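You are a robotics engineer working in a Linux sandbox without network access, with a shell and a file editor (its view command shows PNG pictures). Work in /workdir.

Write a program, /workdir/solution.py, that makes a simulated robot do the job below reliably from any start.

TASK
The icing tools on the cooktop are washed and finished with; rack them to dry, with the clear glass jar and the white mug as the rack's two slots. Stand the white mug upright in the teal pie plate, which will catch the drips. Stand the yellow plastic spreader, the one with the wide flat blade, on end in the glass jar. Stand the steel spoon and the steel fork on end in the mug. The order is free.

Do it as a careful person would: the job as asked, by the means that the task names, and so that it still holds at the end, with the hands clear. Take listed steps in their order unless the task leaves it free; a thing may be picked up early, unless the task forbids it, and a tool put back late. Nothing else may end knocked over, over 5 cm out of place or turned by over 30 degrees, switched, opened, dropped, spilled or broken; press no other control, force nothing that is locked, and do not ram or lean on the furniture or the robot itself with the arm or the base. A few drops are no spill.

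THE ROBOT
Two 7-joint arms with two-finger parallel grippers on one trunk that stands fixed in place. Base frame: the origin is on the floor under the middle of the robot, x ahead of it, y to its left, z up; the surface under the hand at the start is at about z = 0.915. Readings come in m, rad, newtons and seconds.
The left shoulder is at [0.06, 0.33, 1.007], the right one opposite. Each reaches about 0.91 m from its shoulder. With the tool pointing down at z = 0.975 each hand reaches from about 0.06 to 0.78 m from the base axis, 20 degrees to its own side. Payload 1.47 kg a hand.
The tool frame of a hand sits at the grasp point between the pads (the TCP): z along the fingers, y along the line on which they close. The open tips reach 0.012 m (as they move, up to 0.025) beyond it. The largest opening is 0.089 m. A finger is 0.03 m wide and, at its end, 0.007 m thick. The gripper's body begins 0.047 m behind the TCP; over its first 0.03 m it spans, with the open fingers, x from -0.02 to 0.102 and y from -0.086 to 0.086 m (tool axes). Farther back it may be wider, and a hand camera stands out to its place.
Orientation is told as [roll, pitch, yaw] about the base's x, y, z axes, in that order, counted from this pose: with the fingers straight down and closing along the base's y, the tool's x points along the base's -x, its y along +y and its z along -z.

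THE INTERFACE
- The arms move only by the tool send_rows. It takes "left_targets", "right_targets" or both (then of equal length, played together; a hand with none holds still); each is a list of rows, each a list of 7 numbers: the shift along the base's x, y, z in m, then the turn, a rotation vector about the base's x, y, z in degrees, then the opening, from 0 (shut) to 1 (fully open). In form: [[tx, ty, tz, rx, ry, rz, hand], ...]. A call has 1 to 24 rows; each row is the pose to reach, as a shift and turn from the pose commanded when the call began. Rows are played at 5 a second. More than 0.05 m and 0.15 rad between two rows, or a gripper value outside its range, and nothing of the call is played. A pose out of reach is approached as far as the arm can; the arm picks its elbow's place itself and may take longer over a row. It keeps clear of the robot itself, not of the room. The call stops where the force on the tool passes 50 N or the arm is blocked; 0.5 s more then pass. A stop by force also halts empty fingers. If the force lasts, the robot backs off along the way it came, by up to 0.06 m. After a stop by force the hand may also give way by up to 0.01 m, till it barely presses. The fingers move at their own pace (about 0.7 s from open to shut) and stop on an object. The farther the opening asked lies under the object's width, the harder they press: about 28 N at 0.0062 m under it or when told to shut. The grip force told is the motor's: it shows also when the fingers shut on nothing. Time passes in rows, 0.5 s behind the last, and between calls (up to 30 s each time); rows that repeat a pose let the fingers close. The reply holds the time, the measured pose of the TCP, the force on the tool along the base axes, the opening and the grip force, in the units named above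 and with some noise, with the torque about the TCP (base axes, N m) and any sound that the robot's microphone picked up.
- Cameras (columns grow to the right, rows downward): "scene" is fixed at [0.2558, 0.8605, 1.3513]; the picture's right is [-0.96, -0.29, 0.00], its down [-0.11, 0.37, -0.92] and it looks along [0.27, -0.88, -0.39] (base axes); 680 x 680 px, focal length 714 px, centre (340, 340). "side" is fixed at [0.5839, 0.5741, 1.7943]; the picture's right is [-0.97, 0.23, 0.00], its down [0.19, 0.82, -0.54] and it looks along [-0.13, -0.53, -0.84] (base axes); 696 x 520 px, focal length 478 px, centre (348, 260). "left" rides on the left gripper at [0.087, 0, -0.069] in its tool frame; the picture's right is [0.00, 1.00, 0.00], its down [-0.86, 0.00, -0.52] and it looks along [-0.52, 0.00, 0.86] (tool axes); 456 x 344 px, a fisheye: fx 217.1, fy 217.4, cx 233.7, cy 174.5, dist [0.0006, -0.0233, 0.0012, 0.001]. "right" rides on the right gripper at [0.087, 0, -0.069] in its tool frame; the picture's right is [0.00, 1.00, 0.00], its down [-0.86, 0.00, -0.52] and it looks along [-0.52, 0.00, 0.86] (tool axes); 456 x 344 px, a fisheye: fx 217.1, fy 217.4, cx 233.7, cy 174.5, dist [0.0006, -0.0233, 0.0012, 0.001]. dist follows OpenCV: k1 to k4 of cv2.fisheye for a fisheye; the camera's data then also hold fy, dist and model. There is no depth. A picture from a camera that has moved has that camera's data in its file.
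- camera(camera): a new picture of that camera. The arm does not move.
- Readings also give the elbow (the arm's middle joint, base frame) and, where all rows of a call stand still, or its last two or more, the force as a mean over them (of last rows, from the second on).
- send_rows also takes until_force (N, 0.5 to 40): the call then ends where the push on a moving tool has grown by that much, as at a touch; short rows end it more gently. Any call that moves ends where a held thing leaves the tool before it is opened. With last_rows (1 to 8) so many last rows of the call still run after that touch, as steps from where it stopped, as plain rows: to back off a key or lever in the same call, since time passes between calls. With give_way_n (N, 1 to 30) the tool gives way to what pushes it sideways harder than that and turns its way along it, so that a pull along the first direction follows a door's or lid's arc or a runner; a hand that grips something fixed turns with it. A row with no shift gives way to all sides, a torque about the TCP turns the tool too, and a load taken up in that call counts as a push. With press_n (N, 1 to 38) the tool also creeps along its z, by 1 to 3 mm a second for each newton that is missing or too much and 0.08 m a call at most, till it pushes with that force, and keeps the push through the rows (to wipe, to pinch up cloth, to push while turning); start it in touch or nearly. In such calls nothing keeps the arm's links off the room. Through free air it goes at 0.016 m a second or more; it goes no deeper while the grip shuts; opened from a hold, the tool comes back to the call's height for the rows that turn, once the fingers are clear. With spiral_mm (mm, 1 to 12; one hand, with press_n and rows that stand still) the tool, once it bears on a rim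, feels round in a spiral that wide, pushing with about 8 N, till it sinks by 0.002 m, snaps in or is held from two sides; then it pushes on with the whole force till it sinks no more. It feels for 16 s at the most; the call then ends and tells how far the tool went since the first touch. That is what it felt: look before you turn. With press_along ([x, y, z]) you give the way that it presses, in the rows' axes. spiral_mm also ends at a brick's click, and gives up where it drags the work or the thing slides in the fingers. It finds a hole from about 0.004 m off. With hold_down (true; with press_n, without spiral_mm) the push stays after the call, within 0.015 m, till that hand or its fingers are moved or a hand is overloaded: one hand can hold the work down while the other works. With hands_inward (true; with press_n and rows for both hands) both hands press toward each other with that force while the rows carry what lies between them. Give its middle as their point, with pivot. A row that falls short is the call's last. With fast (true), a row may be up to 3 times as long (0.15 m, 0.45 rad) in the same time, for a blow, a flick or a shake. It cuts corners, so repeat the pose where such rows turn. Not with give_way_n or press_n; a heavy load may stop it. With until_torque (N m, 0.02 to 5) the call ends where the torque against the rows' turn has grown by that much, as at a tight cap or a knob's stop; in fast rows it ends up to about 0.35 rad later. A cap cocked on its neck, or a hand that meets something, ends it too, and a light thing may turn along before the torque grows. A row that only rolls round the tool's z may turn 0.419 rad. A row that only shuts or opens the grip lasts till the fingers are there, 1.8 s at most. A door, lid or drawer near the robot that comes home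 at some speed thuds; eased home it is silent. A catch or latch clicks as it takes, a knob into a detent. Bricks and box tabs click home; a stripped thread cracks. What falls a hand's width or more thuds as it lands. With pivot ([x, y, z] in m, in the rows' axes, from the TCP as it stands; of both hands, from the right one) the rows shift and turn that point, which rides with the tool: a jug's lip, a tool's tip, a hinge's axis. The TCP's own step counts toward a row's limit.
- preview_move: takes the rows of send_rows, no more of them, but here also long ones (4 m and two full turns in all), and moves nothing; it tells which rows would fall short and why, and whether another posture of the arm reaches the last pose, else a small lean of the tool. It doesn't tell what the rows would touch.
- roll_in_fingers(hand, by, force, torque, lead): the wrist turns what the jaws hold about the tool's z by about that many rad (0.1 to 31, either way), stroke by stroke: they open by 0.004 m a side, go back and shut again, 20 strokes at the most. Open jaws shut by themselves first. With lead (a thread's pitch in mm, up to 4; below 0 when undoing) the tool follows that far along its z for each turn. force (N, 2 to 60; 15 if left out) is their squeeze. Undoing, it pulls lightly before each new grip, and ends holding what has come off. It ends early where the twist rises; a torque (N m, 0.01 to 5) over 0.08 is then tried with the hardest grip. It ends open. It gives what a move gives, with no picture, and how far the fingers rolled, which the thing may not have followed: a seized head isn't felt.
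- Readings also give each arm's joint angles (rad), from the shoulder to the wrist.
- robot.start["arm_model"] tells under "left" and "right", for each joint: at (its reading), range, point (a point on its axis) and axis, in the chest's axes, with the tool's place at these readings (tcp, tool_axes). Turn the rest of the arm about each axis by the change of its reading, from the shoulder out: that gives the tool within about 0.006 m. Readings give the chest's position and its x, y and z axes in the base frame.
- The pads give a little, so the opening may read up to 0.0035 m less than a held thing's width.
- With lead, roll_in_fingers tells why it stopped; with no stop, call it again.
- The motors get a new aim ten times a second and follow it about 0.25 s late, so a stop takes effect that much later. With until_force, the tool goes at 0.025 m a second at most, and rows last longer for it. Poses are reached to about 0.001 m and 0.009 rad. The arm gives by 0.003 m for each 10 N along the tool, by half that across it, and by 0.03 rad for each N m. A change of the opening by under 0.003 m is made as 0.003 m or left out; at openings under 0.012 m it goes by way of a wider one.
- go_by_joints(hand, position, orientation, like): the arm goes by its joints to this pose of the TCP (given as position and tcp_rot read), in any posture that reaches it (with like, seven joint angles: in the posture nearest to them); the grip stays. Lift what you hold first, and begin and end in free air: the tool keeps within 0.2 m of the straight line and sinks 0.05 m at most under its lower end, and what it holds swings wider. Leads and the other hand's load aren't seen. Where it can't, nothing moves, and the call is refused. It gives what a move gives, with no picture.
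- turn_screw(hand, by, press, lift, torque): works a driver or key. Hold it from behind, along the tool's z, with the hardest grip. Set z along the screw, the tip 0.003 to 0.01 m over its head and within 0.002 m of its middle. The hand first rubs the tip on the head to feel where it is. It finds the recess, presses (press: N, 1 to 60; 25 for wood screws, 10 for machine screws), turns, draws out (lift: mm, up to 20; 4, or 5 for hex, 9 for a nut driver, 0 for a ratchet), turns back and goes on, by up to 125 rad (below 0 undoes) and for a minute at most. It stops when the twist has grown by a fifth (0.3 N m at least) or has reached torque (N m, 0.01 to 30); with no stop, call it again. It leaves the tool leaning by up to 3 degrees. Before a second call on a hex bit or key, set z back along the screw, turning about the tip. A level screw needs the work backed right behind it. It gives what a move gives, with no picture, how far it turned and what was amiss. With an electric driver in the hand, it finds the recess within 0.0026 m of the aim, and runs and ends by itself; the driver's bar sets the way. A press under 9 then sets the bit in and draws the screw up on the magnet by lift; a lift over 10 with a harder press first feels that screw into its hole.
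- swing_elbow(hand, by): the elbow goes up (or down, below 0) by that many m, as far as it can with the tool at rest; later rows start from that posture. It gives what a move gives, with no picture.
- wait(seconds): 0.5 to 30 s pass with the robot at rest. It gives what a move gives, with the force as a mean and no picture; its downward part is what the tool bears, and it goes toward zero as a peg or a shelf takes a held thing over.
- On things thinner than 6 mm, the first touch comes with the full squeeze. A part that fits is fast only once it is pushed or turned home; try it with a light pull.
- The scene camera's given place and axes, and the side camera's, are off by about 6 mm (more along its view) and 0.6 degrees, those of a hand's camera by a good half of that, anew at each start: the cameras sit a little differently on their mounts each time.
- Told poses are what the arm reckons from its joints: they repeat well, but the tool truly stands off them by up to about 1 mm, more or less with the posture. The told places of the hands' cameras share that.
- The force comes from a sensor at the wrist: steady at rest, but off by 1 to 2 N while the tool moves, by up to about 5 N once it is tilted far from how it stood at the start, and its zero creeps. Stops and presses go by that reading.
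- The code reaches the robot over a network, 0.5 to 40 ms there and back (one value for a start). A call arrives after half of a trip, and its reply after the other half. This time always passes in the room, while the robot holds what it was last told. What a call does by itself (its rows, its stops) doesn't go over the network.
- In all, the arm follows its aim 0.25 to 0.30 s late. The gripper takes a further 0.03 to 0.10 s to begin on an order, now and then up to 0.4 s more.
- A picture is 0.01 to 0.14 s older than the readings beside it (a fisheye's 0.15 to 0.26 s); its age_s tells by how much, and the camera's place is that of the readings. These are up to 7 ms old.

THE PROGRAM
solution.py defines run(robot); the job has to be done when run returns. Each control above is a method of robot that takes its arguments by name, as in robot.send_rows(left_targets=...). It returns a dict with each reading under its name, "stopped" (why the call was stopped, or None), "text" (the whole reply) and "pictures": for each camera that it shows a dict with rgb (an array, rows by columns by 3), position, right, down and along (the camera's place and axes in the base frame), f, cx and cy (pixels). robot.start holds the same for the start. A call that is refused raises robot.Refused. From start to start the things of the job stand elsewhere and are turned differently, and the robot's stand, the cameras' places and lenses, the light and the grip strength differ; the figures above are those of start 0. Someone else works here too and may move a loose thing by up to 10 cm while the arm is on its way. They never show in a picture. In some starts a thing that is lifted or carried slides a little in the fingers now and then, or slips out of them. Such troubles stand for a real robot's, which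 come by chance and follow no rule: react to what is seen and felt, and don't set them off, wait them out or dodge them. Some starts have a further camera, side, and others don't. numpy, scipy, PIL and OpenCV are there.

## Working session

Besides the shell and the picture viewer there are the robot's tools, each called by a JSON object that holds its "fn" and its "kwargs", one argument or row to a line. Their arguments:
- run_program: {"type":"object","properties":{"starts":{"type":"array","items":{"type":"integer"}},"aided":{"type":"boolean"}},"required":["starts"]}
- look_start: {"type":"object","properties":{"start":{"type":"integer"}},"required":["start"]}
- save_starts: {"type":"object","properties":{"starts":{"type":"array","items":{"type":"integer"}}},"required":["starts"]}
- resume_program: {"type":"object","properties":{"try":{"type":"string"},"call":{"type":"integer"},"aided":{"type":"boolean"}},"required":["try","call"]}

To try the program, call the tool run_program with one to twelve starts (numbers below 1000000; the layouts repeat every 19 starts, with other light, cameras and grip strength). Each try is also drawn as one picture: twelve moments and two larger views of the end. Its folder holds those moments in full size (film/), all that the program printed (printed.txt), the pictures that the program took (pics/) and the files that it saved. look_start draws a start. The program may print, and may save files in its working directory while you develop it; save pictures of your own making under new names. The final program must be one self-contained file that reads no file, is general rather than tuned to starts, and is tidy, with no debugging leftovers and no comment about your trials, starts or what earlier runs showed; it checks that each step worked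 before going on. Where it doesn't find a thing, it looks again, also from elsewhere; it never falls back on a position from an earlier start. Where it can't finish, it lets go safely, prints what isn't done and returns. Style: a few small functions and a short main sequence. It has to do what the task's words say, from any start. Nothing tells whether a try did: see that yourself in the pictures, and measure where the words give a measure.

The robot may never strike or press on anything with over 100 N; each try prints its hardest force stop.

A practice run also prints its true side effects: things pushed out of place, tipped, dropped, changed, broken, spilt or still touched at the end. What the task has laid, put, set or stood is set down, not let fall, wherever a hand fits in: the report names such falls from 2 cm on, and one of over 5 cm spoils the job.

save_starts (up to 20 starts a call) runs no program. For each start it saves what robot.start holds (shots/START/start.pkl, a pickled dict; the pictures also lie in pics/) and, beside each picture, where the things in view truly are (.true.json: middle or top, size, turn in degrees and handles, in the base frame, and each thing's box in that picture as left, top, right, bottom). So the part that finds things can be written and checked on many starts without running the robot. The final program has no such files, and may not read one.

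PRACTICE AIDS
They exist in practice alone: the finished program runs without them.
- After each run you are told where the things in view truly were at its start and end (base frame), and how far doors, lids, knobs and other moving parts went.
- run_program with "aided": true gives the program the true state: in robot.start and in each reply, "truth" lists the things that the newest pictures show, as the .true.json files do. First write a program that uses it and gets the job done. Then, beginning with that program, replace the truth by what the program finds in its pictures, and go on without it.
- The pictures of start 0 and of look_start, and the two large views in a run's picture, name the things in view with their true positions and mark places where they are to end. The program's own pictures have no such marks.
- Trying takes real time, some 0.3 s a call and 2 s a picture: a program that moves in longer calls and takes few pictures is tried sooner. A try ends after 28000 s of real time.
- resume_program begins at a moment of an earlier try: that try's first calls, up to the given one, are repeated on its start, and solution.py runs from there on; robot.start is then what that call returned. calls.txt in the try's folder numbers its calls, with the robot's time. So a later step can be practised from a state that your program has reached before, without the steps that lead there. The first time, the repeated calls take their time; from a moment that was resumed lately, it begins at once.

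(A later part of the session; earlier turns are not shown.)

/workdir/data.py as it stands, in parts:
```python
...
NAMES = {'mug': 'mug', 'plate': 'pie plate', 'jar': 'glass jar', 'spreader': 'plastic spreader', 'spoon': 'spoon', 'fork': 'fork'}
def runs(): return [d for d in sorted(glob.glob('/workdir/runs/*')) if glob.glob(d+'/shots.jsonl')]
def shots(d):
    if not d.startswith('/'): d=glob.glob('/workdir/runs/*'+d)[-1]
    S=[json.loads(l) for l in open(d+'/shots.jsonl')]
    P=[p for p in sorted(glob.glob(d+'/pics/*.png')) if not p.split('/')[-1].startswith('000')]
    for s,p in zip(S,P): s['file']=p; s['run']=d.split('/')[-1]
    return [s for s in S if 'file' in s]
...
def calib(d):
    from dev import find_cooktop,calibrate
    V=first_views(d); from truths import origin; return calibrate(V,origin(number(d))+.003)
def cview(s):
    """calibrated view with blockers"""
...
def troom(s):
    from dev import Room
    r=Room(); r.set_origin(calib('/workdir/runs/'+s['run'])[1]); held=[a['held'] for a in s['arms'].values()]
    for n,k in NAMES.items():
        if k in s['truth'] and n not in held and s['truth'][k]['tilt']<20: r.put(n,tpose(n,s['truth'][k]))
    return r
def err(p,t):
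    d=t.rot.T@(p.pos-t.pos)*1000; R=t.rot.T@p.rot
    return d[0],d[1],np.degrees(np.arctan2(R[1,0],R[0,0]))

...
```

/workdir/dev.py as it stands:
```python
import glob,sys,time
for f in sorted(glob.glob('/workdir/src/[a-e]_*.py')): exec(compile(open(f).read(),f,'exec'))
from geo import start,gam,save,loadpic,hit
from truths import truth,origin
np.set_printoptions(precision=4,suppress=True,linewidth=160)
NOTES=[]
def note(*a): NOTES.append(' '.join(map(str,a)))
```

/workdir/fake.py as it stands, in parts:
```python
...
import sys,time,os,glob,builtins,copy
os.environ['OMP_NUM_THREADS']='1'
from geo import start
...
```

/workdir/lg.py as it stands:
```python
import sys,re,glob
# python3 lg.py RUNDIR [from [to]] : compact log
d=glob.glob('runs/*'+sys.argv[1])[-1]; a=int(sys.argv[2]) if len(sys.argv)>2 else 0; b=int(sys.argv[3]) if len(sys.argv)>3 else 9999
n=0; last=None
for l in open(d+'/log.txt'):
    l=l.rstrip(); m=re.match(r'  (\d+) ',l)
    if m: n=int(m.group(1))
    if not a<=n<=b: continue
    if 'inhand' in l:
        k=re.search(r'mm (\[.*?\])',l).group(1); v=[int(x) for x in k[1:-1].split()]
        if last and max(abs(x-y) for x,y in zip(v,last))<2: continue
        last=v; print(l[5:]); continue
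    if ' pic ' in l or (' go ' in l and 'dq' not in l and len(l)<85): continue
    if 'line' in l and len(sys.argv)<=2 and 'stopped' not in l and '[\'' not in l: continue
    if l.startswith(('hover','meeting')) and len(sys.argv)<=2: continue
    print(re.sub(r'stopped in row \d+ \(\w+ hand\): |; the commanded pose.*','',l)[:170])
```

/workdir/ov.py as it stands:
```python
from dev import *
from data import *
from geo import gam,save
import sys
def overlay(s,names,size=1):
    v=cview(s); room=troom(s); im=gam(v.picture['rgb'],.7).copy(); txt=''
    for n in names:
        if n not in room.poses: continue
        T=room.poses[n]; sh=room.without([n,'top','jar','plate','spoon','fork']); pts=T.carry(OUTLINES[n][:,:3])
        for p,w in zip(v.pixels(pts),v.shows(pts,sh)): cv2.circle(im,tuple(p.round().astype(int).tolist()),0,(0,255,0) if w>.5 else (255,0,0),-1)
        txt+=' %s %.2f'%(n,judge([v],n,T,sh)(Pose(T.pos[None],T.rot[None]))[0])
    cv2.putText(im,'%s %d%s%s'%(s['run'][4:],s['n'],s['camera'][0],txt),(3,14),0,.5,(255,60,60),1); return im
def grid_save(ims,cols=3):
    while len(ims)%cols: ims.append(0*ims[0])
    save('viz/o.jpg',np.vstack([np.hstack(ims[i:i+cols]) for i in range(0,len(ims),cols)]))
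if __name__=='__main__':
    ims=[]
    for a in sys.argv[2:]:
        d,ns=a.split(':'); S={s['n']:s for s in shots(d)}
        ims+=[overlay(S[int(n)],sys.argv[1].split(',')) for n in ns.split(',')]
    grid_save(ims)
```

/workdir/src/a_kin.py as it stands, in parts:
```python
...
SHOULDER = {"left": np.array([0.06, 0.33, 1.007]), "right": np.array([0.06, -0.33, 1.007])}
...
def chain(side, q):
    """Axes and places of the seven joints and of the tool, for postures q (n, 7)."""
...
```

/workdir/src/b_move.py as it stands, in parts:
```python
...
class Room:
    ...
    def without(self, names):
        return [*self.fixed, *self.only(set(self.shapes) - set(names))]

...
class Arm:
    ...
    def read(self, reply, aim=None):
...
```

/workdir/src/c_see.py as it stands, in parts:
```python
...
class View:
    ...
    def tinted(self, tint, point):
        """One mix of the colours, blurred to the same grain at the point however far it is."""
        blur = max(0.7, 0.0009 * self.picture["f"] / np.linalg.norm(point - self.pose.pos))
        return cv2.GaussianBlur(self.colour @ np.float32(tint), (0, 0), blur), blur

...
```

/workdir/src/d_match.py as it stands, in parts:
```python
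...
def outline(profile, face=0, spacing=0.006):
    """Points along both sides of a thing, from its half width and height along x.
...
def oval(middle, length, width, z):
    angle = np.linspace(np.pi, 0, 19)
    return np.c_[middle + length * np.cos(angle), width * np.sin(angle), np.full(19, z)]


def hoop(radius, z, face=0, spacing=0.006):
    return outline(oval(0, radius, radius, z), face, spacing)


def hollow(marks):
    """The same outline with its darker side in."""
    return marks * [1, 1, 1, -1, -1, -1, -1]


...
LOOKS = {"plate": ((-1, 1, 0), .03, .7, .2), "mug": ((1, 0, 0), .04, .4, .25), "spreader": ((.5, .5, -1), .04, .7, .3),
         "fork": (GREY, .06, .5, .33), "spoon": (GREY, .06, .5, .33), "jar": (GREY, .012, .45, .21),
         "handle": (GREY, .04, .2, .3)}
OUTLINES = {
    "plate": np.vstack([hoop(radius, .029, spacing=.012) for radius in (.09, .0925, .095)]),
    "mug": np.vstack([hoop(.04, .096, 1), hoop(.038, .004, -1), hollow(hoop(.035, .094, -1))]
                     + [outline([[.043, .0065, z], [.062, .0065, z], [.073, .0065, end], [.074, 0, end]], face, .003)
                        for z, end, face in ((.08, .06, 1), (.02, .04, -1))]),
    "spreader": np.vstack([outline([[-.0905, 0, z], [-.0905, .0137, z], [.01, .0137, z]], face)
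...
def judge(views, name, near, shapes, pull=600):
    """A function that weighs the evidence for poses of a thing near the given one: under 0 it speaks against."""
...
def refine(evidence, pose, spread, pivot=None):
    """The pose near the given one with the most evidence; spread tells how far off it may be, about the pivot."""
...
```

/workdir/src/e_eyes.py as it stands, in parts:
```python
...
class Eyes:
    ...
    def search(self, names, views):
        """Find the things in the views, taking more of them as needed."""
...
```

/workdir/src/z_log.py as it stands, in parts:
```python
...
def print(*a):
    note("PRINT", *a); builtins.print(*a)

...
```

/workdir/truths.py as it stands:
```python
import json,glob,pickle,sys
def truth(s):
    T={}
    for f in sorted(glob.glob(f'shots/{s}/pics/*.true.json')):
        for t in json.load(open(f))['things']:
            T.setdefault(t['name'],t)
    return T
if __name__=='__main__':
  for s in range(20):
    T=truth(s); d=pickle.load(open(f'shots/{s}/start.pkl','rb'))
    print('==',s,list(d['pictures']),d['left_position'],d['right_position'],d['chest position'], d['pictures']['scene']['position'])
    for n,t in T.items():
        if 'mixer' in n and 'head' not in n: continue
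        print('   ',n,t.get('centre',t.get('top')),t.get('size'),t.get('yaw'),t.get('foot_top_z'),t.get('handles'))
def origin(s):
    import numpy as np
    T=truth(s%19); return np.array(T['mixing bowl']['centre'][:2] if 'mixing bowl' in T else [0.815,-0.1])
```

```bash
cd /workdir; python3 lg.py 011_start13 25 110; grep -E "leant|blocked|ERR|dq|REFUSED" runs/011*/log.txt | cut -c1-220
```

```text
  25 [52.8] line r [ 0.549 -0.3    1.015] F [-0.3, 0.1, -3.0] gap 0.0082
 inhand mug off(tool) mm [1 1 0] tilt 2 yaw -179.0 z [0.933, 1.031]
  26 [54.2] line r [ 0.549 -0.299  1.095] F [0.2, -0.1, -2.9] gap 0.0074
 inhand mug off(tool) mm [1 1 3] tilt 2 yaw -177.0 z [1.01, 1.109]
hover right clear 0.033 cost 0.00 total 0.27 [ 0.87  0.08 -0.13  1.57  0.    1.49  2.53] 2
  28 [58.3] go r [0.424 0.012 1.098] F [0.0, -0.1, -2.6] gap 0.0074 dq 0.15
follow plate 0.24 [-0.001  0.001  0.   ]
  31 [60.0] line r [0.423 0.012 1.099] F [0.0, 0.0, -2.9] gap 0.0074
  32 [64.9] line r [0.423 0.012 1.001] F [0.1, 0.3, -1.3] gap 0.0074  TOUCH
lower mug True 0.003
follow plate 0.20 [0.    0.001 0.   ]
  35 [66.6] line r [0.423 0.012 1.001] F [0.0, 0.2, 0.3] gap 0.0406
  36 [68.2] line r [0.423 0.012 1.091] F [0.1, 0.2, -0.3] gap 0.0406
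follow plate 0.29 [-0.001 -0.001  0.   ]
follow mug 0.47 [-0.003 -0.    -0.   ]
STEP spreader
hover right clear 0.044 cost -5.00 total -4.13 [-0.06 -0.88 -0.15  2.32  0.51  1.33 -1.7 ] 1
hover left clear 0.047 cost 0.06 total 0.61 [ 0.55 -0.31 -0.2   2.24 -0.15  0.95 -2.83] 1
  42 [79.1] line l [0.487 0.196 1.032] F [0.0, 0.1, -0.2] gap 0.0562
follow spreader 0.21 [-0.006  0.001  0.   ]
      ERR spreader [-6. -1. -0.]
  44 [79.9] line l [0.481 0.196 1.032] F [-0.1, 0.0, 0.2] gap 0.0562
  45 [84.1] line l [0.496 0.195 0.944] F [0.0, 0.0, -0.1] gap 0.0562
follow spreader 0.15 [-0.004  0.001  0.   ]
      ERR spreader [-10.  -1.   0.]
  47 [85.7] line l [0.496 0.195 0.944] F [-0.2, -0.1, 0.0] gap 0.0261
  48 [87.0] line l [0.496 0.195 0.964] F [0.1, 0.0, 0.0] gap 0.0  the held thing left the tool
 inhand spreader off(tool) mm [ 0  0 20] tilt 0 yaw -5.0 z [0.915, 0.931]
PRINT With the spreader: the spreader slipped out.
  49 [88.5] line l [0.496 0.195 0.964] F [0.4, 0.0, -0.1] gap 0.03
  50 [89.9] line l [0.48  0.196 1.032] F [0.3, -0.2, 0.0] gap 0.03
  51 [90.7] line r [ 0.363 -0.291  1.192] F [0.0, 0.3, 0.1] gap 0.0406
STEP spreader
hover left clear 0.070 cost -4.80 total -4.37 [ 0.39 -0.11 -0.14  1.71  0.11  1.31 -1.81] 1
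hover left clear 0.050 cost -4.53 total -4.17 [ 0.28 -0.06 -0.38  1.67  0.28  1.51 -2.35] 1
find spreader 2 0.20 [0.547 0.191 0.915]
hover left clear 0.046 cost 0.06 total 0.68 [ 0.69 -0.32 -0.32  2.24 -0.22  0.97 -2.73] 1
  57 [101.0] line l [0.484 0.195 1.032] F [0.3, -0.1, 0.0] gap 0.0562
follow spreader 0.21 [-0.004 -0.     0.   ]
      ERR spreader [-6. -0. -0.]
  59 [101.8] line l [0.48  0.197 1.032] F [0.3, -0.1, -0.1] gap 0.0562
  60 [106.0] line l [0.495 0.195 0.944] F [0.3, -0.3, -0.2] gap 0.0562
follow spreader 0.16 [-0.004  0.     0.   ]
      ERR spreader [-10.  -0.  -0.]
  62 [107.6] line l [0.496 0.195 0.944] F [0.4, 0.2, 0.0] gap 0.0261
  63 [108.6] line l [0.496 0.195 0.964] F [0.2, 0.0, -0.7] gap 0.0261
 inhand spreader off(tool) mm [-6  1  2] tilt 0 yaw -5.0 z [0.935, 0.951]
  64 [110.0] line l [0.48  0.196 1.032] F [0.2, -0.3, -0.4] gap 0.0261
  65 [111.4] line r [ 0.363 -0.291  1.192] F [0.1, 0.3, 0.2] gap 0.0503
meeting 379 0.18365624362743976 [0.523357   0.12888996 1.08886968] [-0.49427281 -0.85975406 -0.12851985]
 inhand spreader off(tool) mm [-9  0 13] tilt 74 yaw 96.0 z [0.986, 1.177]
 inhand spreader off(tool) mm [-7  0 13] tilt 67 yaw -113.0 z [1.032, 1.143]
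hold spreader 0.04 [0.008 0.003 0.005]
  72 [121.9] line r [4.520e-01 1.000e-03 1.078e+00] F [0.3, 0.2, 0.2] gap 0.0503
  73 [125.0] line r [0.482 0.053 1.086] F [0.2, 0.1, 0.2] gap 0.0503
  74 [126.6] line r [0.483 0.051 1.086] F [1.1, -2.3, 0.1] gap 0.0039
 inhand spreader off(tool) mm [-10   0   7] tilt 66 yaw -120.0 z [1.038, 1.141]
  75 [128.2] line l [0.524 0.182 1.108] F [0.4, 0.1, -0.1] gap 0.0601
 inhand spreader off(tool) mm [-7  2 -6] tilt 66 yaw -120.0 z [1.038, 1.14]
  76 [130.1] line l [0.464 0.237 1.146] F [0.3, -0.1, -0.5] gap 0.0601
hover left clear 0.114 cost -5.00 total -4.30 [ 1.24 -1.5  -0.43  2.49 -0.44  1.26  0.09] 1
  77 [132.3] go l [0.301 0.223 1.192] F [0.2, -0.2, 0.1] gap 0.0601 dq 1.33
PRINT With the spreader: the left arm took another posture.
PRINT While freeing the right hand: the right arm finds no clear way.
PRINT While freeing the right hand: the right arm finds no clear way.
PRINT While freeing the right hand: the right arm finds no clear way.
PRINT While freeing the right hand: the right arm finds no clear way.
  78 [136.5] line r [0.482 0.053 1.026] F [-0.7, 0.3, 1.2] gap 0.0039  TOUCH
lower spreader True 0.111
  79 [138.1] line r [0.482 0.055 1.031] F [-0.8, 1.4, 6.7] gap 0.0285
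      MOVED plastic spreader [0.513, 0.125, 1.03] -> [0.492, 0.137, 0.956] yaw -120.0 -108.0 tilt 90 [0.889, 1.023]
  80 [139.9] line r [0.482 0.052 1.146] F [-0.3, -0.2, 0.1] gap 0.0289
STEP spreader
hover right clear 0.050 cost -5.00 total -4.44 [-0.1  -0.85 -0.11  2.22  0.41  1.47 -1.06] 1
hover left clear 0.050 cost 0.06 total 0.44 [-0.21 -0.75  0.15  2.7   1.43  0.82 -0.15] 1
  83 [145.8] line l [0.46  0.233 1.085] F [0.6, 0.1, 0.0] gap 0.0562
follow spreader -0.18 [ 0.    -0.003  0.004]
hover left clear 0.050 cost -5.00 total -4.41 [-0.11 -0.11  0.44  1.71  0.21  1.4  -0.31] 1
hover left clear 0.029 cost -5.00 total -4.09 [-0.24 -0.23  0.57  1.88  0.21  1.24  1.88] 1
find spreader 2 0.03 [0.495 0.135 0.915]
hover left clear 0.040 cost -4.12 total -3.37 [-0.18 -0.27  0.36  1.89  0.52  1.56 -2.24] 1
find spreader 3 -0.08 [0.495 0.135 0.915]
find spreader 3 -0.08 [0.516 0.214 0.915]
find spreader 3 -0.15 [0.515 0.131 0.915]
find spreader 3 -0.26 [0.477 0.144 0.915]
hover left clear 0.043 cost -4.83 total -4.16 [-0.12  0.04  0.31  1.6   0.06  1.29  1.82] 1
find spreader 4 -0.11 [0.495 0.137 0.915]
find spreader 4 -0.15 [0.515 0.212 0.915]
find spreader 4 -0.27 [0.515 0.131 0.915]
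find spreader 4 -0.30 [0.508 0.185 0.915]
hover left clear 0.032 cost -4.08 total -3.48 [-0.08  0.31  0.58  1.28  0.1   1.63  0.46] 1
find spreader 5 -0.27 [0.515 0.214 0.915]
find spreader 5 -0.28 [0.495 0.136 0.915]
find spreader 5 -0.42 [0.476 0.145 0.915]
find spreader 5 -0.44 [0.515 0.131 0.915]
hover right clear 0.028 cost -5.00 total -4.02 [ 0.1   0.25 -0.34  1.25  0.4   1.69 -1.76] 2
find spreader 6 -0.27 [0.515 0.214 0.915]
find spreader 6 -0.28 [0.495 0.136 0.915]
find spreader 6 -0.42 [0.476 0.145 0.915]
find spreader 6 -0.44 [0.515 0.131 0.915]
hover right clear 0.057 cost -4.01 total -3.17 [ 0.01 -0.27 -0.11  1.73  0.11  1.59  0.81] 2
  101 [182.1] go r [ 0.504 -0.345  1.135] F [0.0, 0.6, 0.1] gap 0.0289 dq 0.17
find spreader 7 -0.29 [0.495 0.137 0.915]
find spreader 7 -0.29 [0.515 0.214 0.915]
find spreader 7 -0.42 [0.476 0.145 0.915]
find spreader 7 -0.46 [0.514 0.132 0.915]
hover right clear 0.034 cost -4.81 total -4.47 [ 0.1  -0.01 -0.29  1.73  0.69  0.94  0.55] 1
find spreader 8 -0.29 [0.495 0.137 0.915]
find spreader 8 -0.29 [0.515 0.214 0.915]
find spreader 8 -0.42 [0.476 0.145 0.915]
find spreader 8 -0.46 [0.514 0.132 0.915]
hover left clear 0.053 cost -3.65 total -3.27 [-0.33  0.3   0.45  1.38  0.48  0.87  0.03] 1
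find spreader 9 -0.29 [0.515 0.214 0.915]
find spreader 9 -0.29 [0.495 0.137 0.915]
find spreader 9 -0.42 [0.476 0.145 0.915]
find spreader 9 -0.49 [0.514 0.132 0.915]
hover right clear 0.043 cost -4.95 total -4.54 [ 0.26 -0.68  0.05  2.3   0.22  1.19 -0.05] 1
find spreader 10 -0.29 [0.494 0.139 0.915]
find spreader 10 -0.32 [0.515 0.214 0.915]
find spreader 10 -0.43 [0.476 0.145 0.915]
find spreader 10 -0.51 [0.508 0.181 0.915]
PRINT With the spreader: the spreader is not to be found.
  110 [199.7] line l [0.735 0.22  1.191] F [0.6, -0.1, -0.1] gap 0.0562
runs/011_start10/log.txt:  6 [8.6] go l [0.568 0.098 1.143] F [-0.1, -0.4, -0.3] gap 0.0889 dq 0.13  
runs/011_start10/log.txt:  13 [22.6] go r [ 0.444 -0.405  1.139] F [-0.9, -0.3, -0.1] gap 0.0889 dq 0.35  
runs/011_start10/log.txt:      ERR mug [-1.  1. -5.]
runs/011_start10/log.txt:      ERR mug [-0.  1. -6.]
runs/011_start10/log.txt:      ERR mug [-1.  0. -5.]
runs/011_start10/log.txt:      ERR spreader [-7.  1. -0.]
runs/011_start10/log.txt:      ERR mug [-1.  0. -6.]
runs/011_start13/log.txt:  10 [17.7] go r [ 0.412 -0.259  1.137] F [0.1, -0.1, 0.1] gap 0.0889 dq 0.13  
runs/011_start13/log.txt:  28 [58.3] go r [0.424 0.012 1.098] F [0.0, -0.1, -2.6] gap 0.0074 dq 0.15  
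runs/011_start13/log.txt:      ERR spreader [-6. -1. -0.]
runs/011_start13/log.txt:      ERR spreader [-10.  -1.   0.]
runs/011_start13/log.txt:      ERR spreader [-6. -0. -0.]
runs/011_start13/log.txt:      ERR spreader [-10.  -0.  -0.]
runs/011_start13/log.txt:  77 [132.3] go l [0.301 0.223 1.192] F [0.2, -0.2, 0.1] gap 0.0601 dq 1.33  
runs/011_start13/log.txt:  101 [182.1] go r [ 0.504 -0.345  1.135] F [0.0, 0.6, 0.1] gap 0.0289 dq 0.17  
runs/011_start13/log.txt:  148 [253.3] go l [0.483 0.068 1.315] F [0.2, 0.2, -0.6] gap 0.0027 dq 0.13  
runs/011_start13/log.txt:      ERR mug [ 3. -2.  6.]
runs/011_start14/log.txt:  10 [17.6] go r [ 0.643 -0.355  1.141] F [-0.2, 0.2, -0.2] gap 0.0888 dq 0.14  
runs/011_start16/log.txt:  15 [37.7] go r [ 0.591 -0.349  1.132] F [-0.1, -0.3, 0.3] gap 0.0888 dq 0.22  
runs/011_start16/log.txt:      ERR spreader [-5.  0. -0.]
runs/011_start16/log.txt:  62 [107.9] go l [0.289 0.23  1.235] F [0.1, -0.2, -0.1] gap 0.06 dq 0.58  
runs/011_start18/log.txt:  76 [135.2] go l [0.339 0.243 1.216] F [-0.2, 0.1, 0.6] gap 0.0601 dq 0.54  
runs/011_start30/log.txt:  5 [6.8] go r [ 0.046 -0.238  1.37 ] F [2.7, 0.5, -0.3] gap 0.0889 dq 0.40  
runs/011_start30/log.txt:  17 [23.2] go r [ 0.608 -0.188  1.174] F [-1.0, -0.3, 0.6] gap 0.0889 dq 0.15  
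runs/011_start30/log.txt:  20 [27.3] go l [0.604 0.258 1.116] F [-0.2, -0.2, 0.2] gap 0.0889 dq 0.14  
runs/011_start30/log.txt:REFUSED it found no way there; nothing moved {'hand': 'left', 'position': [0.6591899070690662, 0.09171396844127042, 1.1865787208008636], 'orientation': [0.29000738935110304, -0.4159370356087235, 
runs/011_start8/log.txt:  5 [7.9] go l [0.56  0.099 1.144] F [-0.2, -0.3, -0.2] gap 0.0888 dq 0.12  
runs/011_start8/log.txt:      ERR mug [-0.  0.  5.]
runs/011_start8/log.txt:      ERR spreader [-5. -0. -0.]
runs/011_start8/log.txt:REFUSED it found no way there; nothing moved {'hand': 'right', 'position': [0.43266279024306614, -0.09865908950253272, 1.2758625864675341], 'orientation': [0.46855218928059394, -0.4542419690950223
```

View /workdir/runs/011_start13/film.png

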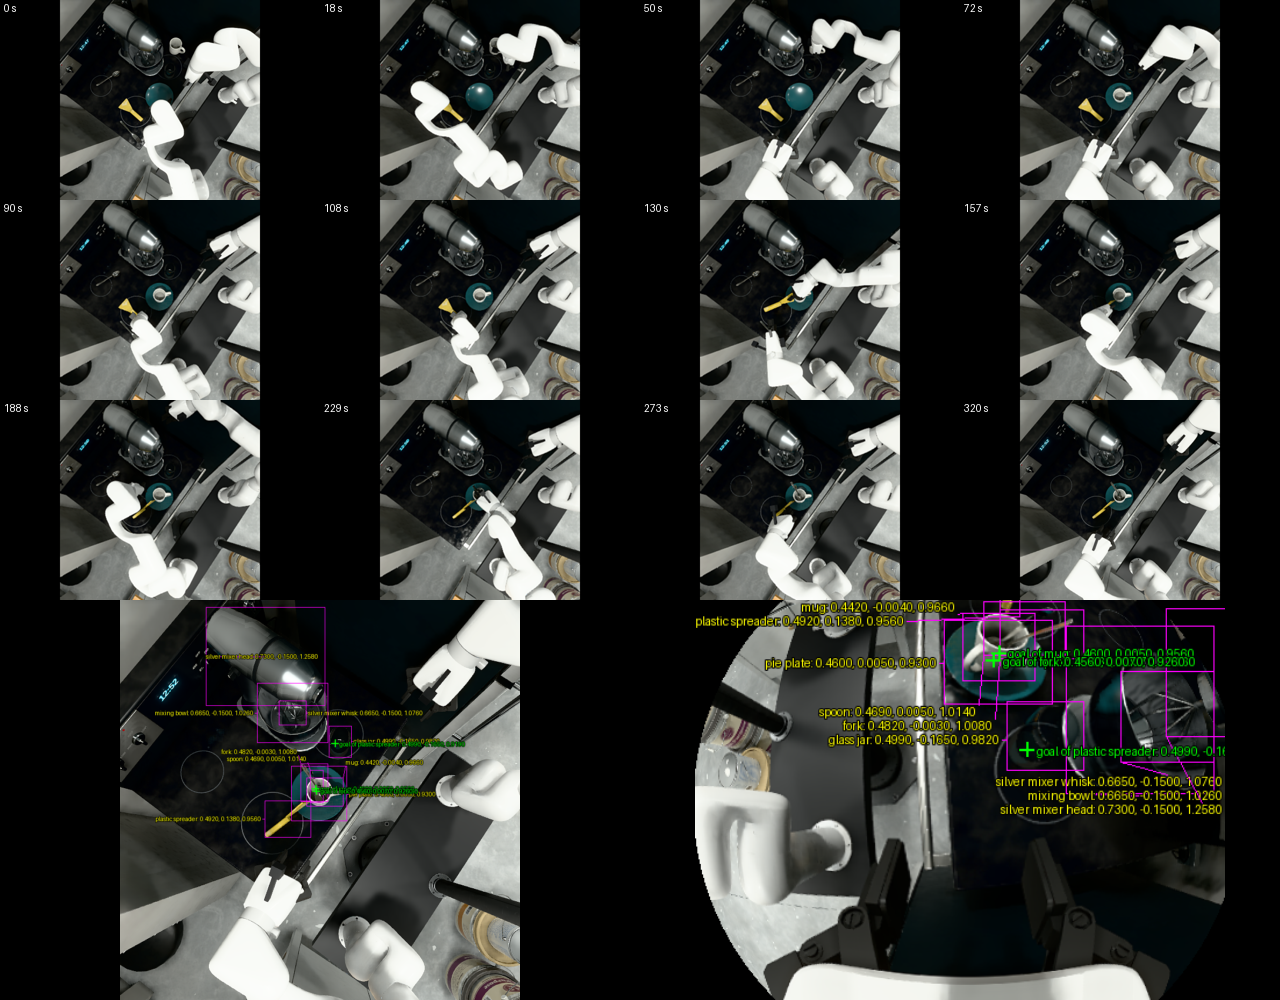

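```bash
cd /workdir && cat > t_dq.py <<'E'
from dev import *
import glob,re,json
rows=[]
for d in sorted(glob.glob('runs/01[01]*')):
    L=open(d+'/log.txt').read().split('\n'); S={}
    for l in open(d+'/shots.jsonl'):
        j=json.loads(l); S[j['n']]=j
    for i,l in enumerate(L):
        if l.startswith('hover'):
            side=l.split()[1]; q=np.array([float(x) for x in re.search(r'\[(.*?)\]',l).group(1).split()])
            k=i+1; last=None
            while k<len(L) and (' go ' in L[k] or L[k].startswith('      ')):
                if ' go ' in L[k]: last=L[k]
                k+=1
            if not last: continue
            m=re.search(r'dq (\S+)',last); dq=float(m.group(1)) if m else 0
            w=chain(side,q[None])[1][0,4]-SHOULDER[side]
            n=int(last.split()[0]); got=None
            for kk in (1,2):
                if n+kk in S: got=np.array(S[n+kk]['arms'][side]['q']); break
            rows.append((dq,d[5:],n,side[0],q,w,got))
rows.sort(key=lambda r:-r[0])
for r in rows[:26]: print(r[0],r[1],r[2],r[3],r[4],'w',r[5].round(2),None if r[6] is None else (r[6]-r[4]).round(2))
print(len(rows)); 
Q=np.array([r[4] for r in rows]); D=np.array([r[0] for r in rows]); W=np.array([r[5] for r in rows])
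for lo,hi in((-2,-1.2),(-1.2,-1),(-1,-.8),(-.8,-.6),(-.6,-.3),(-.3,-.15),(-.15,.15),(.15,.3),(.3,2)):
    m=(Q[:,1]>lo)&(Q[:,1]<=hi); print(lo,hi,m.sum(),(D[m]>.12).sum(),(D[m]>.3).sum())
h=np.hypot(W[:,0],W[:,1])
for lo,hi in((0,.13),(.13,.16),(.16,.2),(.2,.25),(.25,.3),(.3,1)):
    m=(h>lo)&(h<=hi); print('h',lo,hi,m.sum(),(D[m]>.12).sum(),(D[m]>.3).sum())
E
python3 t_dq.py; python3 ov.py spreader 011_start13:43,46,58,61,70,71
```

```text
2.23 010_start18 324 r [ 1.01 -1.19 -0.56  2.1   2.76 -1.01 -2.47] w [ 0.15 -0.15  0.37] None
1.33 011_start13 77 l [ 1.24 -1.5  -0.43  2.49 -0.44  1.26  0.09] w [0.11 0.09 0.3 ] None
0.95 010_start18 284 r [ 0.79 -1.24 -0.33  2.12 -0.72  1.52  0.93] w [ 0.05 -0.12  0.4 ] None
0.58 011_start16 62 l [ 0.73 -1.14 -0.44  2.29  0.26  1.37 -1.66] w [0.12 0.1  0.35] None
0.55 010_start18 374 l [ 0.82  1.    0.43  0.58 -0.7   0.54 -2.75] w [ 0.36 -0.5   0.2 ] [ 0.16 -0.05 -0.48  0.05  0.55 -0.08 -0.18]
0.54 011_start18 76 l [ 0.52 -1.2  -0.39  2.51  0.32  1.02 -0.81] w [0.1  0.08 0.3 ] None
0.53 010_start15 237 r [-0.16 -1.4   0.47  2.55  0.9   1.2  -0.58] w [0.02 0.14 0.28] [ 0.53  0.21 -0.14  0.06 -0.51 -0.32  0.39]
0.46 010_start15 145 r [ 0.08 -1.39  0.59  2.63  0.2   0.85 -0.57] w [-0.    0.16  0.24] [ 0.32  0.17 -0.13 -0.   -0.46  0.01  0.36]
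0.25 010_start14 117 r [ 0.36 -0.03 -0.34  1.7   0.39  1.36  2.29] w [0.39 0.   0.34] [-0.24  0.01  0.24  0.    0.01  0.    0.  ]
0.2 010_start8 70 l [ 1.05 -0.03 -0.24  1.67 -0.36  1.09  0.64] w [ 0.27 -0.28  0.35] [-0.21 -0.01  0.2   0.01  0.01 -0.01 -0.01]
0.17 010_start10 251 r [-0.04  0.01  0.38  0.98  0.08  2.3  -2.05] w [0.28 0.1  0.55] [ 0.17  0.   -0.17  0.    0.01  0.    0.  ]
0.17 010_start17 3 l [ 0.91 -0.09 -0.53  1.72 -0.25  1.23 -1.06] w [ 0.36 -0.13  0.35] [-0.17  0.    0.16  0.    0.01 -0.01 -0.01]
0.17 010_start17 128 l [0.31 0.1  0.27 1.43 0.54 1.72 1.42] w [ 0.36 -0.22  0.38] [ 0.16  0.   -0.17 -0.01  0.01  0.02 -0.01]
0.17 010_start18 11 r [ 0.3  -0.03 -0.16  1.45 -0.26  1.69  1.67] w [0.37 0.05 0.42] [ 0.17 -0.   -0.16  0.   -0.   -0.    0.01]
0.16 010_start38 3 l [ 0.76  0.04 -0.55  1.61 -0.13  1.2  -1.26] w [ 0.4  -0.09  0.34] [-0.16 -0.    0.16 -0.01 -0.01  0.01  0.01]
0.15 011_start13 28 r [ 0.87  0.08 -0.13  1.57  0.    1.49  2.53] w [0.31 0.29 0.34] [-0.13  0.    0.15 -0.   -0.01  0.    0.01]
0.14 010_start13 68 l [ 1.93 -0.03 -0.49  2.32 -2.1   1.27  0.53] w [ 0.05 -0.35  0.13] [-0.14  0.    0.14  0.    0.   -0.01 -0.01]
0.14 011_start14 10 r [ 0.66  0.01 -0.64  1.71 -0.25  0.97  0.69] w [0.4  0.01 0.32] [-0.14  0.    0.15  0.   -0.   -0.01  0.  ]
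0.13 010_start18 257 l [ 0.3   0.19 -0.3   1.25  0.61  1.46 -0.08] w [ 0.43 -0.02  0.4 ] [-0.11  0.    0.13  0.   -0.02 -0.01  0.01]
0.12 010_start10 392 l [ 0.48 -0.01  0.62  1.82 -1.1   1.47 -1.35] w [ 0.18 -0.36  0.29] [ 0.12  0.   -0.12  0.01 -0.   -0.    0.01]
0 010_start10 1 r [ 0.95 -0.06 -0.51  1.57 -0.18  1.66 -2.03] w [0.34 0.15 0.39] [-0.01 -0.    0.   -0.    0.    0.   -0.  ]
0 010_start10 3 l [ 0.52  0.08 -0.22  1.54 -0.17  1.23 -1.15] w [ 0.4  -0.13  0.35] [ 0.01  0.   -0.01  0.01  0.01 -0.   -0.01]
0 010_start10 6 r [ 0.63 -0.72 -0.49  2.12 -0.18  1.17 -1.09] w [ 0.22 -0.07  0.36] [ 0.01 -0.   -0.01 -0.   -0.01  0.    0.  ]
0 010_start10 8 l [ 0.62 -0.1  -0.15  1.66 -0.05  1.13 -0.48] w [ 0.33 -0.16  0.38] [-0.01  0.    0.01 -0.01  0.    0.    0.  ]
0 010_start10 10 l [ 0.37  0.16 -0.38  1.5   0.51  1.02  0.93] w [ 0.44 -0.02  0.33] [-0.03  0.    0.04  0.   -0.   -0.   -0.  ]
0 010_start10 13 l [ 0.15 -0.88 -0.16  2.29  0.6   1.33 -0.77] w [0.14 0.04 0.35] None
785
-2 -1.2 7 5 5
-1.2 -1 13 2 2
-1 -0.8 60 0 0
-0.8 -0.6 85 0 0
-0.6 -0.3 158 0 0
-0.3 -0.15 82 0 0
-0.15 0.15 198 10 0
0.15 0.3 61 1 0
0.3 2 121 1 1
h 0 0.13 1 1 1
h 0.13 0.16 47 4 4
h 0.16 0.2 68 1 1
h 0.2 0.25 84 1 1
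h 0.25 0.3 88 1 0
h 0.3 1 497 11 1
```

View /workdir/viz/o.jpg

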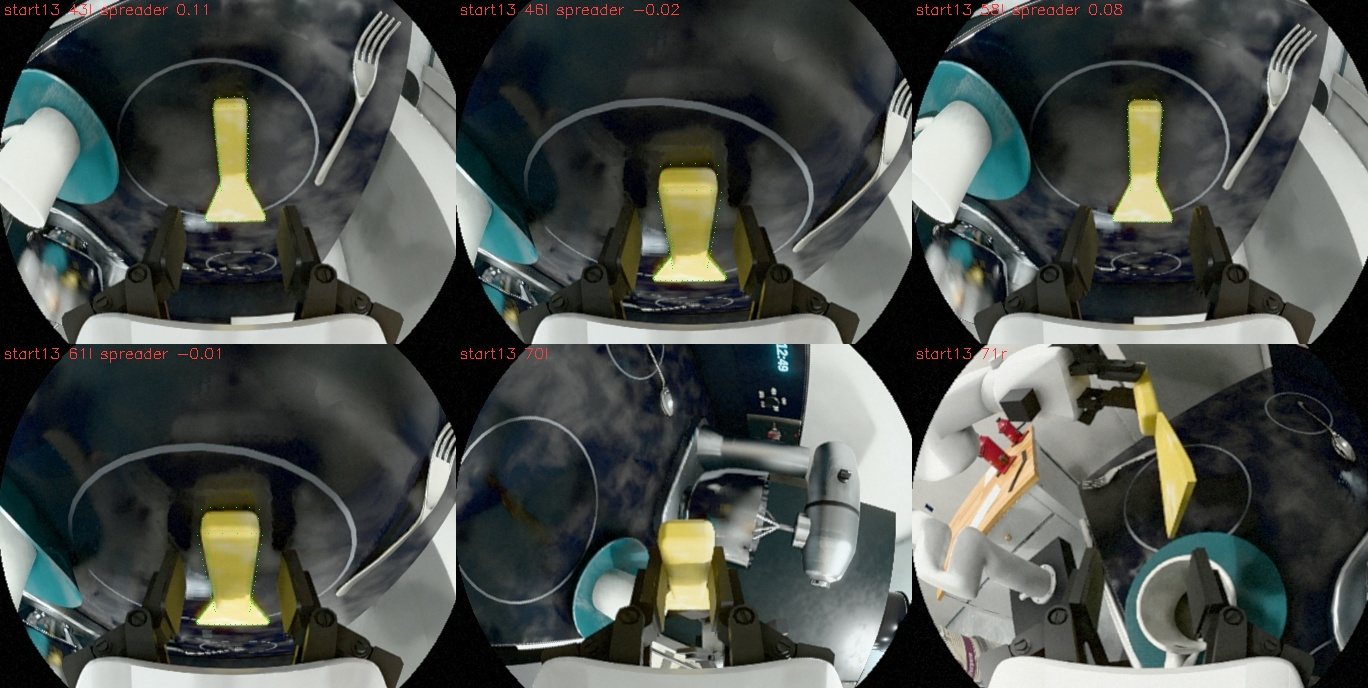

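```bash
cd /workdir && cat data.py dev.py ov.py | head -120
```

```text
"""Recorded pictures with truth."""
import json,glob
import numpy as np
from geo import loadpic
NAMES = {'mug': 'mug', 'plate': 'pie plate', 'jar': 'glass jar', 'spreader': 'plastic spreader', 'spoon': 'spoon', 'fork': 'fork'}
def runs(): return [d for d in sorted(glob.glob('/workdir/runs/*')) if glob.glob(d+'/shots.jsonl')]
def shots(d):
    if not d.startswith('/'): d=glob.glob('/workdir/runs/*'+d)[-1]
    S=[json.loads(l) for l in open(d+'/shots.jsonl')]
    P=[p for p in sorted(glob.glob(d+'/pics/*.png')) if not p.split('/')[-1].startswith('000')]
    for s,p in zip(S,P): s['file']=p; s['run']=d.split('/')[-1]
    return [s for s in S if 'file' in s]
def view(s):
    v=loadpic(s['file'])
    if s['camera'] in ('left','right'): v['gap']=s['arms'][s['camera']]['gap']
    return v
def mk(s):
    from dev import View
    return View(loadpic(s['file']),s['camera'],s['arms'][s['camera']]['gap'])
def first_views(d,n=5):
    from dev import View
    V=[View(loadpic(d+f'/pics/000_{k}.png'),k,.0888) for k in('left','right')]
    return V+[mk(s) for s in [s for s in shots(d) if s['tag']=='survey' and s['camera']!='scene'][:n]]
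def number(d): return int(d.split('start')[-1])
import functools
def tpose(name,t):
    from dev import Pose,turned,heading
    yaw = np.radians(t['yaw']) if name not in ('plate', 'jar') else 0.0
    pos = np.array([*t['centre'][:2], t['foot_top_z'][0]])
    if name == 'mug': pos -= .018 * heading(yaw)
    return Pose(pos, turned(yaw))
@functools.cache
def calib(d):
    from dev import find_cooktop,calibrate
    V=first_views(d); from truths import origin; return calibrate(V,origin(number(d))+.003)
def cview(s):
    """calibrated view with blockers"""
    from dev import Arm,Pose,ball_shapes,Room,BALLS
    v=mk(s); v.pose=v.pose@calib('/workdir/runs/'+s['run'])[0][s['camera']]; B=[]
    for side,a in s['arms'].items():
        arm=Arm.__new__(Arm); arm.side=side; arm.q=np.array(a['q']); arm.gap=a['gap']; arm.held=a['held']; arm.hold=Pose(a['hold'][0],np.array(a['hold'][1])) if a['held'] else Pose([0,0,0])
        sh=arm.shapes(0)
        if side!=s['camera']: B+=list(sh[:29])
    v.blockers=B; return v
def troom(s):
    from dev import Room
    r=Room(); r.set_origin(calib('/workdir/runs/'+s['run'])[1]); held=[a['held'] for a in s['arms'].values()]
    for n,k in NAMES.items():
        if k in s['truth'] and n not in held and s['truth'][k]['tilt']<20: r.put(n,tpose(n,s['truth'][k]))
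    return r
def err(p,t):
    d=t.rot.T@(p.pos-t.pos)*1000; R=t.rot.T@p.rot
    return d[0],d[1],np.degrees(np.arctan2(R[1,0],R[0,0]))

def eyes_at(s):
    """Eyes in the recorded state, with true poses."""
    from dev import Eyes,Arm,Pose
    e=Eyes.__new__(Eyes); e.room=troom(s); e.doubtful=set(); e.arms=[]
    for side,a in s['arms'].items():
        arm=Arm.__new__(Arm); arm.side=side; arm.q=np.array(a['q']); arm.gap=a['gap']; arm.held=a['held']; arm.hold=Pose(a['hold'][0],np.array(a['hold'][1])) if a['held'] else Pose([0,0,0])
        arm.at=Pose(a['pos'],np.array(a['rot'])); arm.room=e.room; e.arms.append(arm)
    e.arms[0].other,e.arms[1].other=e.arms[1],e.arms[0]
    return e
import glob,sys,time
for f in sorted(glob.glob('/workdir/src/[a-e]_*.py')): exec(compile(open(f).read(),f,'exec'))
from geo import start,gam,save,loadpic,hit
from truths import truth,origin
np.set_printoptions(precision=4,suppress=True,linewidth=160)
NOTES=[]
def note(*a): NOTES.append(' '.join(map(str,a)))
from dev import *
from data import *
from geo import gam,save
import sys
def overlay(s,names,size=1):
    v=cview(s); room=troom(s); im=gam(v.picture['rgb'],.7).copy(); txt=''
    for n in names:
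        if n not in room.poses: continue
        T=room.poses[n]; sh=room.without([n,'top','jar','plate','spoon','fork']); pts=T.carry(OUTLINES[n][:,:3])
        for p,w in zip(v.pixels(pts),v.shows(pts,sh)): cv2.circle(im,tuple(p.round().astype(int).tolist()),0,(0,255,0) if w>.5 else (255,0,0),-1)
        txt+=' %s %.2f'%(n,judge([v],n,T,sh)(Pose(T.pos[None],T.rot[None]))[0])
    cv2.putText(im,'%s %d%s%s'%(s['run'][4:],s['n'],s['camera'][0],txt),(3,14),0,.5,(255,60,60),1); return im
def grid_save(ims,cols=3):
    while len(ims)%cols: ims.append(0*ims[0])
    save('viz/o.jpg',np.vstack([np.hstack(ims[i:i+cols]) for i in range(0,len(ims),cols)]))
if __name__=='__main__':
    ims=[]
    for a in sys.argv[2:]:
        d,ns=a.split(':'); S={s['n']:s for s in shots(d)}
        ims+=[overlay(S[int(n)],sys.argv[1].split(',')) for n in ns.split(',')]
    grid_save(ims)
```

```bash
cd /workdir && cat > t_shape.py <<'E'
import os; os.environ['OMP_NUM_THREADS']='1'
from dev import *
from data import *
import dev
name=sys.argv[1]
def build(name,p):
    p=np.array(p)/1000
    if name=='spreader':
        return np.vstack([outline([[x, 0, z], [x, w-.003, z],[x+.003,w,z], [p[6], w, z]], face) for (x,w,z), face in ((p[0:3], 1), (p[3:6], -1))]
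                          + [outline([p[7:10], p[10:13], [p[13], p[11], p[12]], [p[13], 0, p[12]]])])
    if name=='fork':
        return outline([[p[0],0,p[1]],[p[0]+.004,p[2],p[1]],[-.07,p[3],p[4]],[-.02,p[5],p[6]],[p[7],p[8],p[9]],[p[10],p[11],p[12]],[.07,p[13],p[14]],[p[15],p[16],p[17]]])
    if name=='spoon':
        return outline([[p[0],0,p[1]],[p[0]+.004,p[2],p[1]],[-.07,p[3],p[4]],[-.02,p[5],p[6]],[p[7],p[8],p[9]],*oval(*p[10:14])[2:]])
    if name=='mug':
        return np.vstack([hoop(p[0], p[1], 1), hoop(p[2], p[3], -1), hollow(hoop(p[4], p[5], -1))]
                     + [outline([[.043, p[6], z], [p[7], p[6], z], [p[8], p[6], end], [p[8]+.001, 0, end]], face, .003)
                        for z, end, face in ((p[9], p[10], 1), (p[11], p[12], -1))])
P={'spreader':[-90.5,13.7,16,-90.5,13.7,0,10,12,15,2,80,41,3,92],
   'fork':[-99,2,6,6.2,2,4.1,9,15,3,12,40,12.3,6,12.3,6,97.5,12.3,18.5],
   'spoon':[-96,1,6.3,7,1,4.4,7,31,3.4,15,64.5,30.3,20,15],
   'mug':[40,96,38,4,35,94,6.5,62,73,80,60,20,40]}[name]
items=[]
for d in runs():
    if not d.split('/')[-1].startswith(('010','011')): continue
    try: calib(d)
    except Exception as e: continue
    S=[s for s in shots(d) if s['tag']=='confirm '+name and NAMES[name] in s['seen'] and s['truth'][NAMES[name]]['tilt']<3][:4]
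    for s in S:
        room=troom(s)
        if name not in room.poses: continue
        v=cview(s); T=room.poses[name]; sh=room.without([name,'top','jar','plate','spoon','fork'])
        t=v.tinted(LOOKS[name][0],T.pos); v.tinted=lambda a,b,t=t:t
        items.append((v,T,sh,s))
print(len(items))
def score(p):
    OUTLINES[name]=build(name,p)
    return np.mean([judge([v],name,T,[])(T[None])[0] for v,T,sh,s in items])
def report():
    E=[]
    for v,T,sh,s in items:
        pose,ev=refine(judge([v],name,T,sh),T,[.003,.003,0,0,0,.03]); E.append([*err(pose,T),ev])
    E=np.array(E); print('mean',E.mean(0).round(2),'std',E.std(0).round(2),'max',np.abs(E).max(0).round(2),'min ev',np.sort(E[:,3])[:5].round(2),flush=True)
report()
p=np.array(P,float); best=score(p); print(best)
for step in (2,1,1,.5):
    for i in range(len(p)):
        for sg in (1,-1):
            ok=False
            while True:
                c=p.copy(); c[i]+=sg*step
                if abs(c[i]-P[i])>6: break
                sc=score(c)
                if sc>best+3e-4: p,best,ok=c,sc,True
                else: break
            if ok: break
    print(step,round(best,3),p.tolist(),flush=True)
score(p); report()
E
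(timeout 560 python3 t_shape.py spreader > o1.txt 2>&1 &  timeout 560 python3 t_shape.py mug > o2.txt 2>&1; wait); cat o1.txt o2.txt
```

```text
36
mean [-2.7   0.67 -0.21  0.25] std [2.88 0.81 0.51 0.08] max [8.9  2.71 1.92 0.42] min ev [0.09 0.11 0.12 0.13 0.19]
0.17310073767263437
2 0.289 [-90.5, 13.7, 10.0, -86.5, 13.7, 0.0, 4.0, 6.0, 17.0, 2.0, 76.0, 41.0, 5.0, 94.0]
1 0.299 [-90.5, 14.7, 10.0, -87.5, 13.7, 1.0, 4.0, 8.0, 17.0, 2.0, 74.0, 41.0, 5.0, 94.0]
1 0.3 [-90.5, 14.7, 10.0, -87.5, 13.7, 1.0, 4.0, 9.0, 17.0, 1.0, 74.0, 41.0, 5.0, 94.0]
0.5 0.309 [-90.5, 14.2, 10.0, -87.5, 13.7, 1.0, 4.0, 9.5, 16.5, 0.5, 74.0, 41.5, 5.0, 94.0]
mean [-0.23  0.73 -0.02  0.35] std [1.33 0.76 0.28 0.06] max [4.19 2.04 0.61 0.44] min ev [0.22 0.23 0.25 0.28 0.28]
72
mean [ 0.04 -0.48 -0.21  0.18] std [1.12 1.39 2.35 0.13] max [2.69 4.67 5.51 0.46] min ev [-0.   -0.    0.    0.    0.04]
0.11324495481956726
2 0.139 [40.0, 96.0, 38.0, 4.0, 35.0, 94.0, 6.5, 60.0, 73.0, 84.0, 66.0, 26.0, 46.0]
1 0.146 [40.0, 95.0, 38.0, 4.0, 35.0, 94.0, 6.5, 60.0, 75.0, 85.0, 66.0, 26.0, 46.0]
1 0.146 [40.0, 95.0, 38.0, 4.0, 35.0, 94.0, 6.5, 60.0, 75.0, 85.0, 66.0, 26.0, 46.0]
0.5 0.148 [40.0, 95.0, 38.0, 4.0, 35.5, 94.5, 6.5, 60.0, 75.0, 85.0, 66.0, 26.0, 46.0]
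mean [ 0.11 -0.42 -0.04  0.2 ] std [1.17 1.41 1.45 0.13] max [3.25 4.97 5.22 0.5 ] min ev [-0.   -0.    0.    0.    0.06]
```

```bash
cd /workdir && python3 - <<'E'
s=open('t_shape.py').read()
s=s.replace("""[:4]
""","""[:3]
    S+=[s for s in shots(d) if s['tag']=='survey' and NAMES[name] in s['seen'] and np.linalg.norm(np.subtract(s['truth'][NAMES[name]]['centre'],s['arms'][s['camera']]['pos']))<.33][:3]
""")
s=s.replace("if not d.split('/')[-1].startswith(('010','011')): continue","if not d.split('/')[-1].startswith(('006','010','011')): continue")
s=s.replace("for step in (2,1,1,.5):","for step in (2,1,.5):")
open('t_shape.py','w').write(s)
E
(timeout 280 python3 t_shape.py spreader > o1.txt 2>&1 &  timeout 280 python3 t_shape.py fork > o2.txt 2>&1; wait); cat o1.txt o2.txt; (timeout 280 python3 t_shape.py spoon > o1.txt 2>&1 &  timeout 280 python3 t_shape.py mug > o2.txt 2>&1; wait); cat o1.txt o2.txt; grep -h -A12 '"plastic spreader"' shots/0/pics/000_scene.true.json | tr -d ' \n' | cut -c1-400
```

```text
Traceback (most recent call last):
  File "/workdir/t_shape.py", line 29, in <module>
    S+=[s for s in shots(d) if s['tag']=='survey' and NAMES[name] in s['seen'] and np.linalg.norm(np.subtract(s['truth'][NAMES[name]]['centre'],s['arms'][s['camera']]['pos']))<.33][:3]
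                                                                                                                                                ~~~~~~~~~^^^^^^^^^^^^^
KeyError: 'scene'
Traceback (most recent call last):
  File "/workdir/t_shape.py", line 29, in <module>
    S+=[s for s in shots(d) if s['tag']=='survey' and NAMES[name] in s['seen'] and np.linalg.norm(np.subtract(s['truth'][NAMES[name]]['centre'],s['arms'][s['camera']]['pos']))<.33][:3]
                                                                                                                                                ~~~~~~~~~^^^^^^^^^^^^^
KeyError: 'scene'
Traceback (most recent call last):
  File "/workdir/t_shape.py", line 29, in <module>
    S+=[s for s in shots(d) if s['tag']=='survey' and NAMES[name] in s['seen'] and np.linalg.norm(np.subtract(s['truth'][NAMES[name]]['centre'],s['arms'][s['camera']]['pos']))<.33][:3]
                                                                                                                                                ~~~~~~~~~^^^^^^^^^^^^^
KeyError: 'scene'
Traceback (most recent call last):
  File "/workdir/t_shape.py", line 29, in <module>
    S+=[s for s in shots(d) if s['tag']=='survey' and NAMES[name] in s['seen'] and np.linalg.norm(np.subtract(s['truth'][NAMES[name]]['centre'],s['arms'][s['camera']]['pos']))<.33][:3]
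                                                                                                                                                ~~~~~~~~~^^^^^^^^^^^^^
KeyError: 'scene'
{"time_s":0.0,"things":[{"name":"mug","centre":[0.451,-0.273,0.962],"size":[0.116,0.078,0.095],"yaw":-153.0,"tilt":0,"foot_top_z":[0.915,1.01],"handles":[[0.403,-0.298,0.97]],"box":[399,258,467,327]},{"name":"pieplate","centre":[0.46,0.055,0.93],"size":[0.184,0.175,0.03],"yaw":-90.0,"tilt":0,"foot_top_z":[0.915,0.945],"box":[307,356,451,432]},{"name":"plasticspreader","centre":[0.663,0.081,0.923],
```

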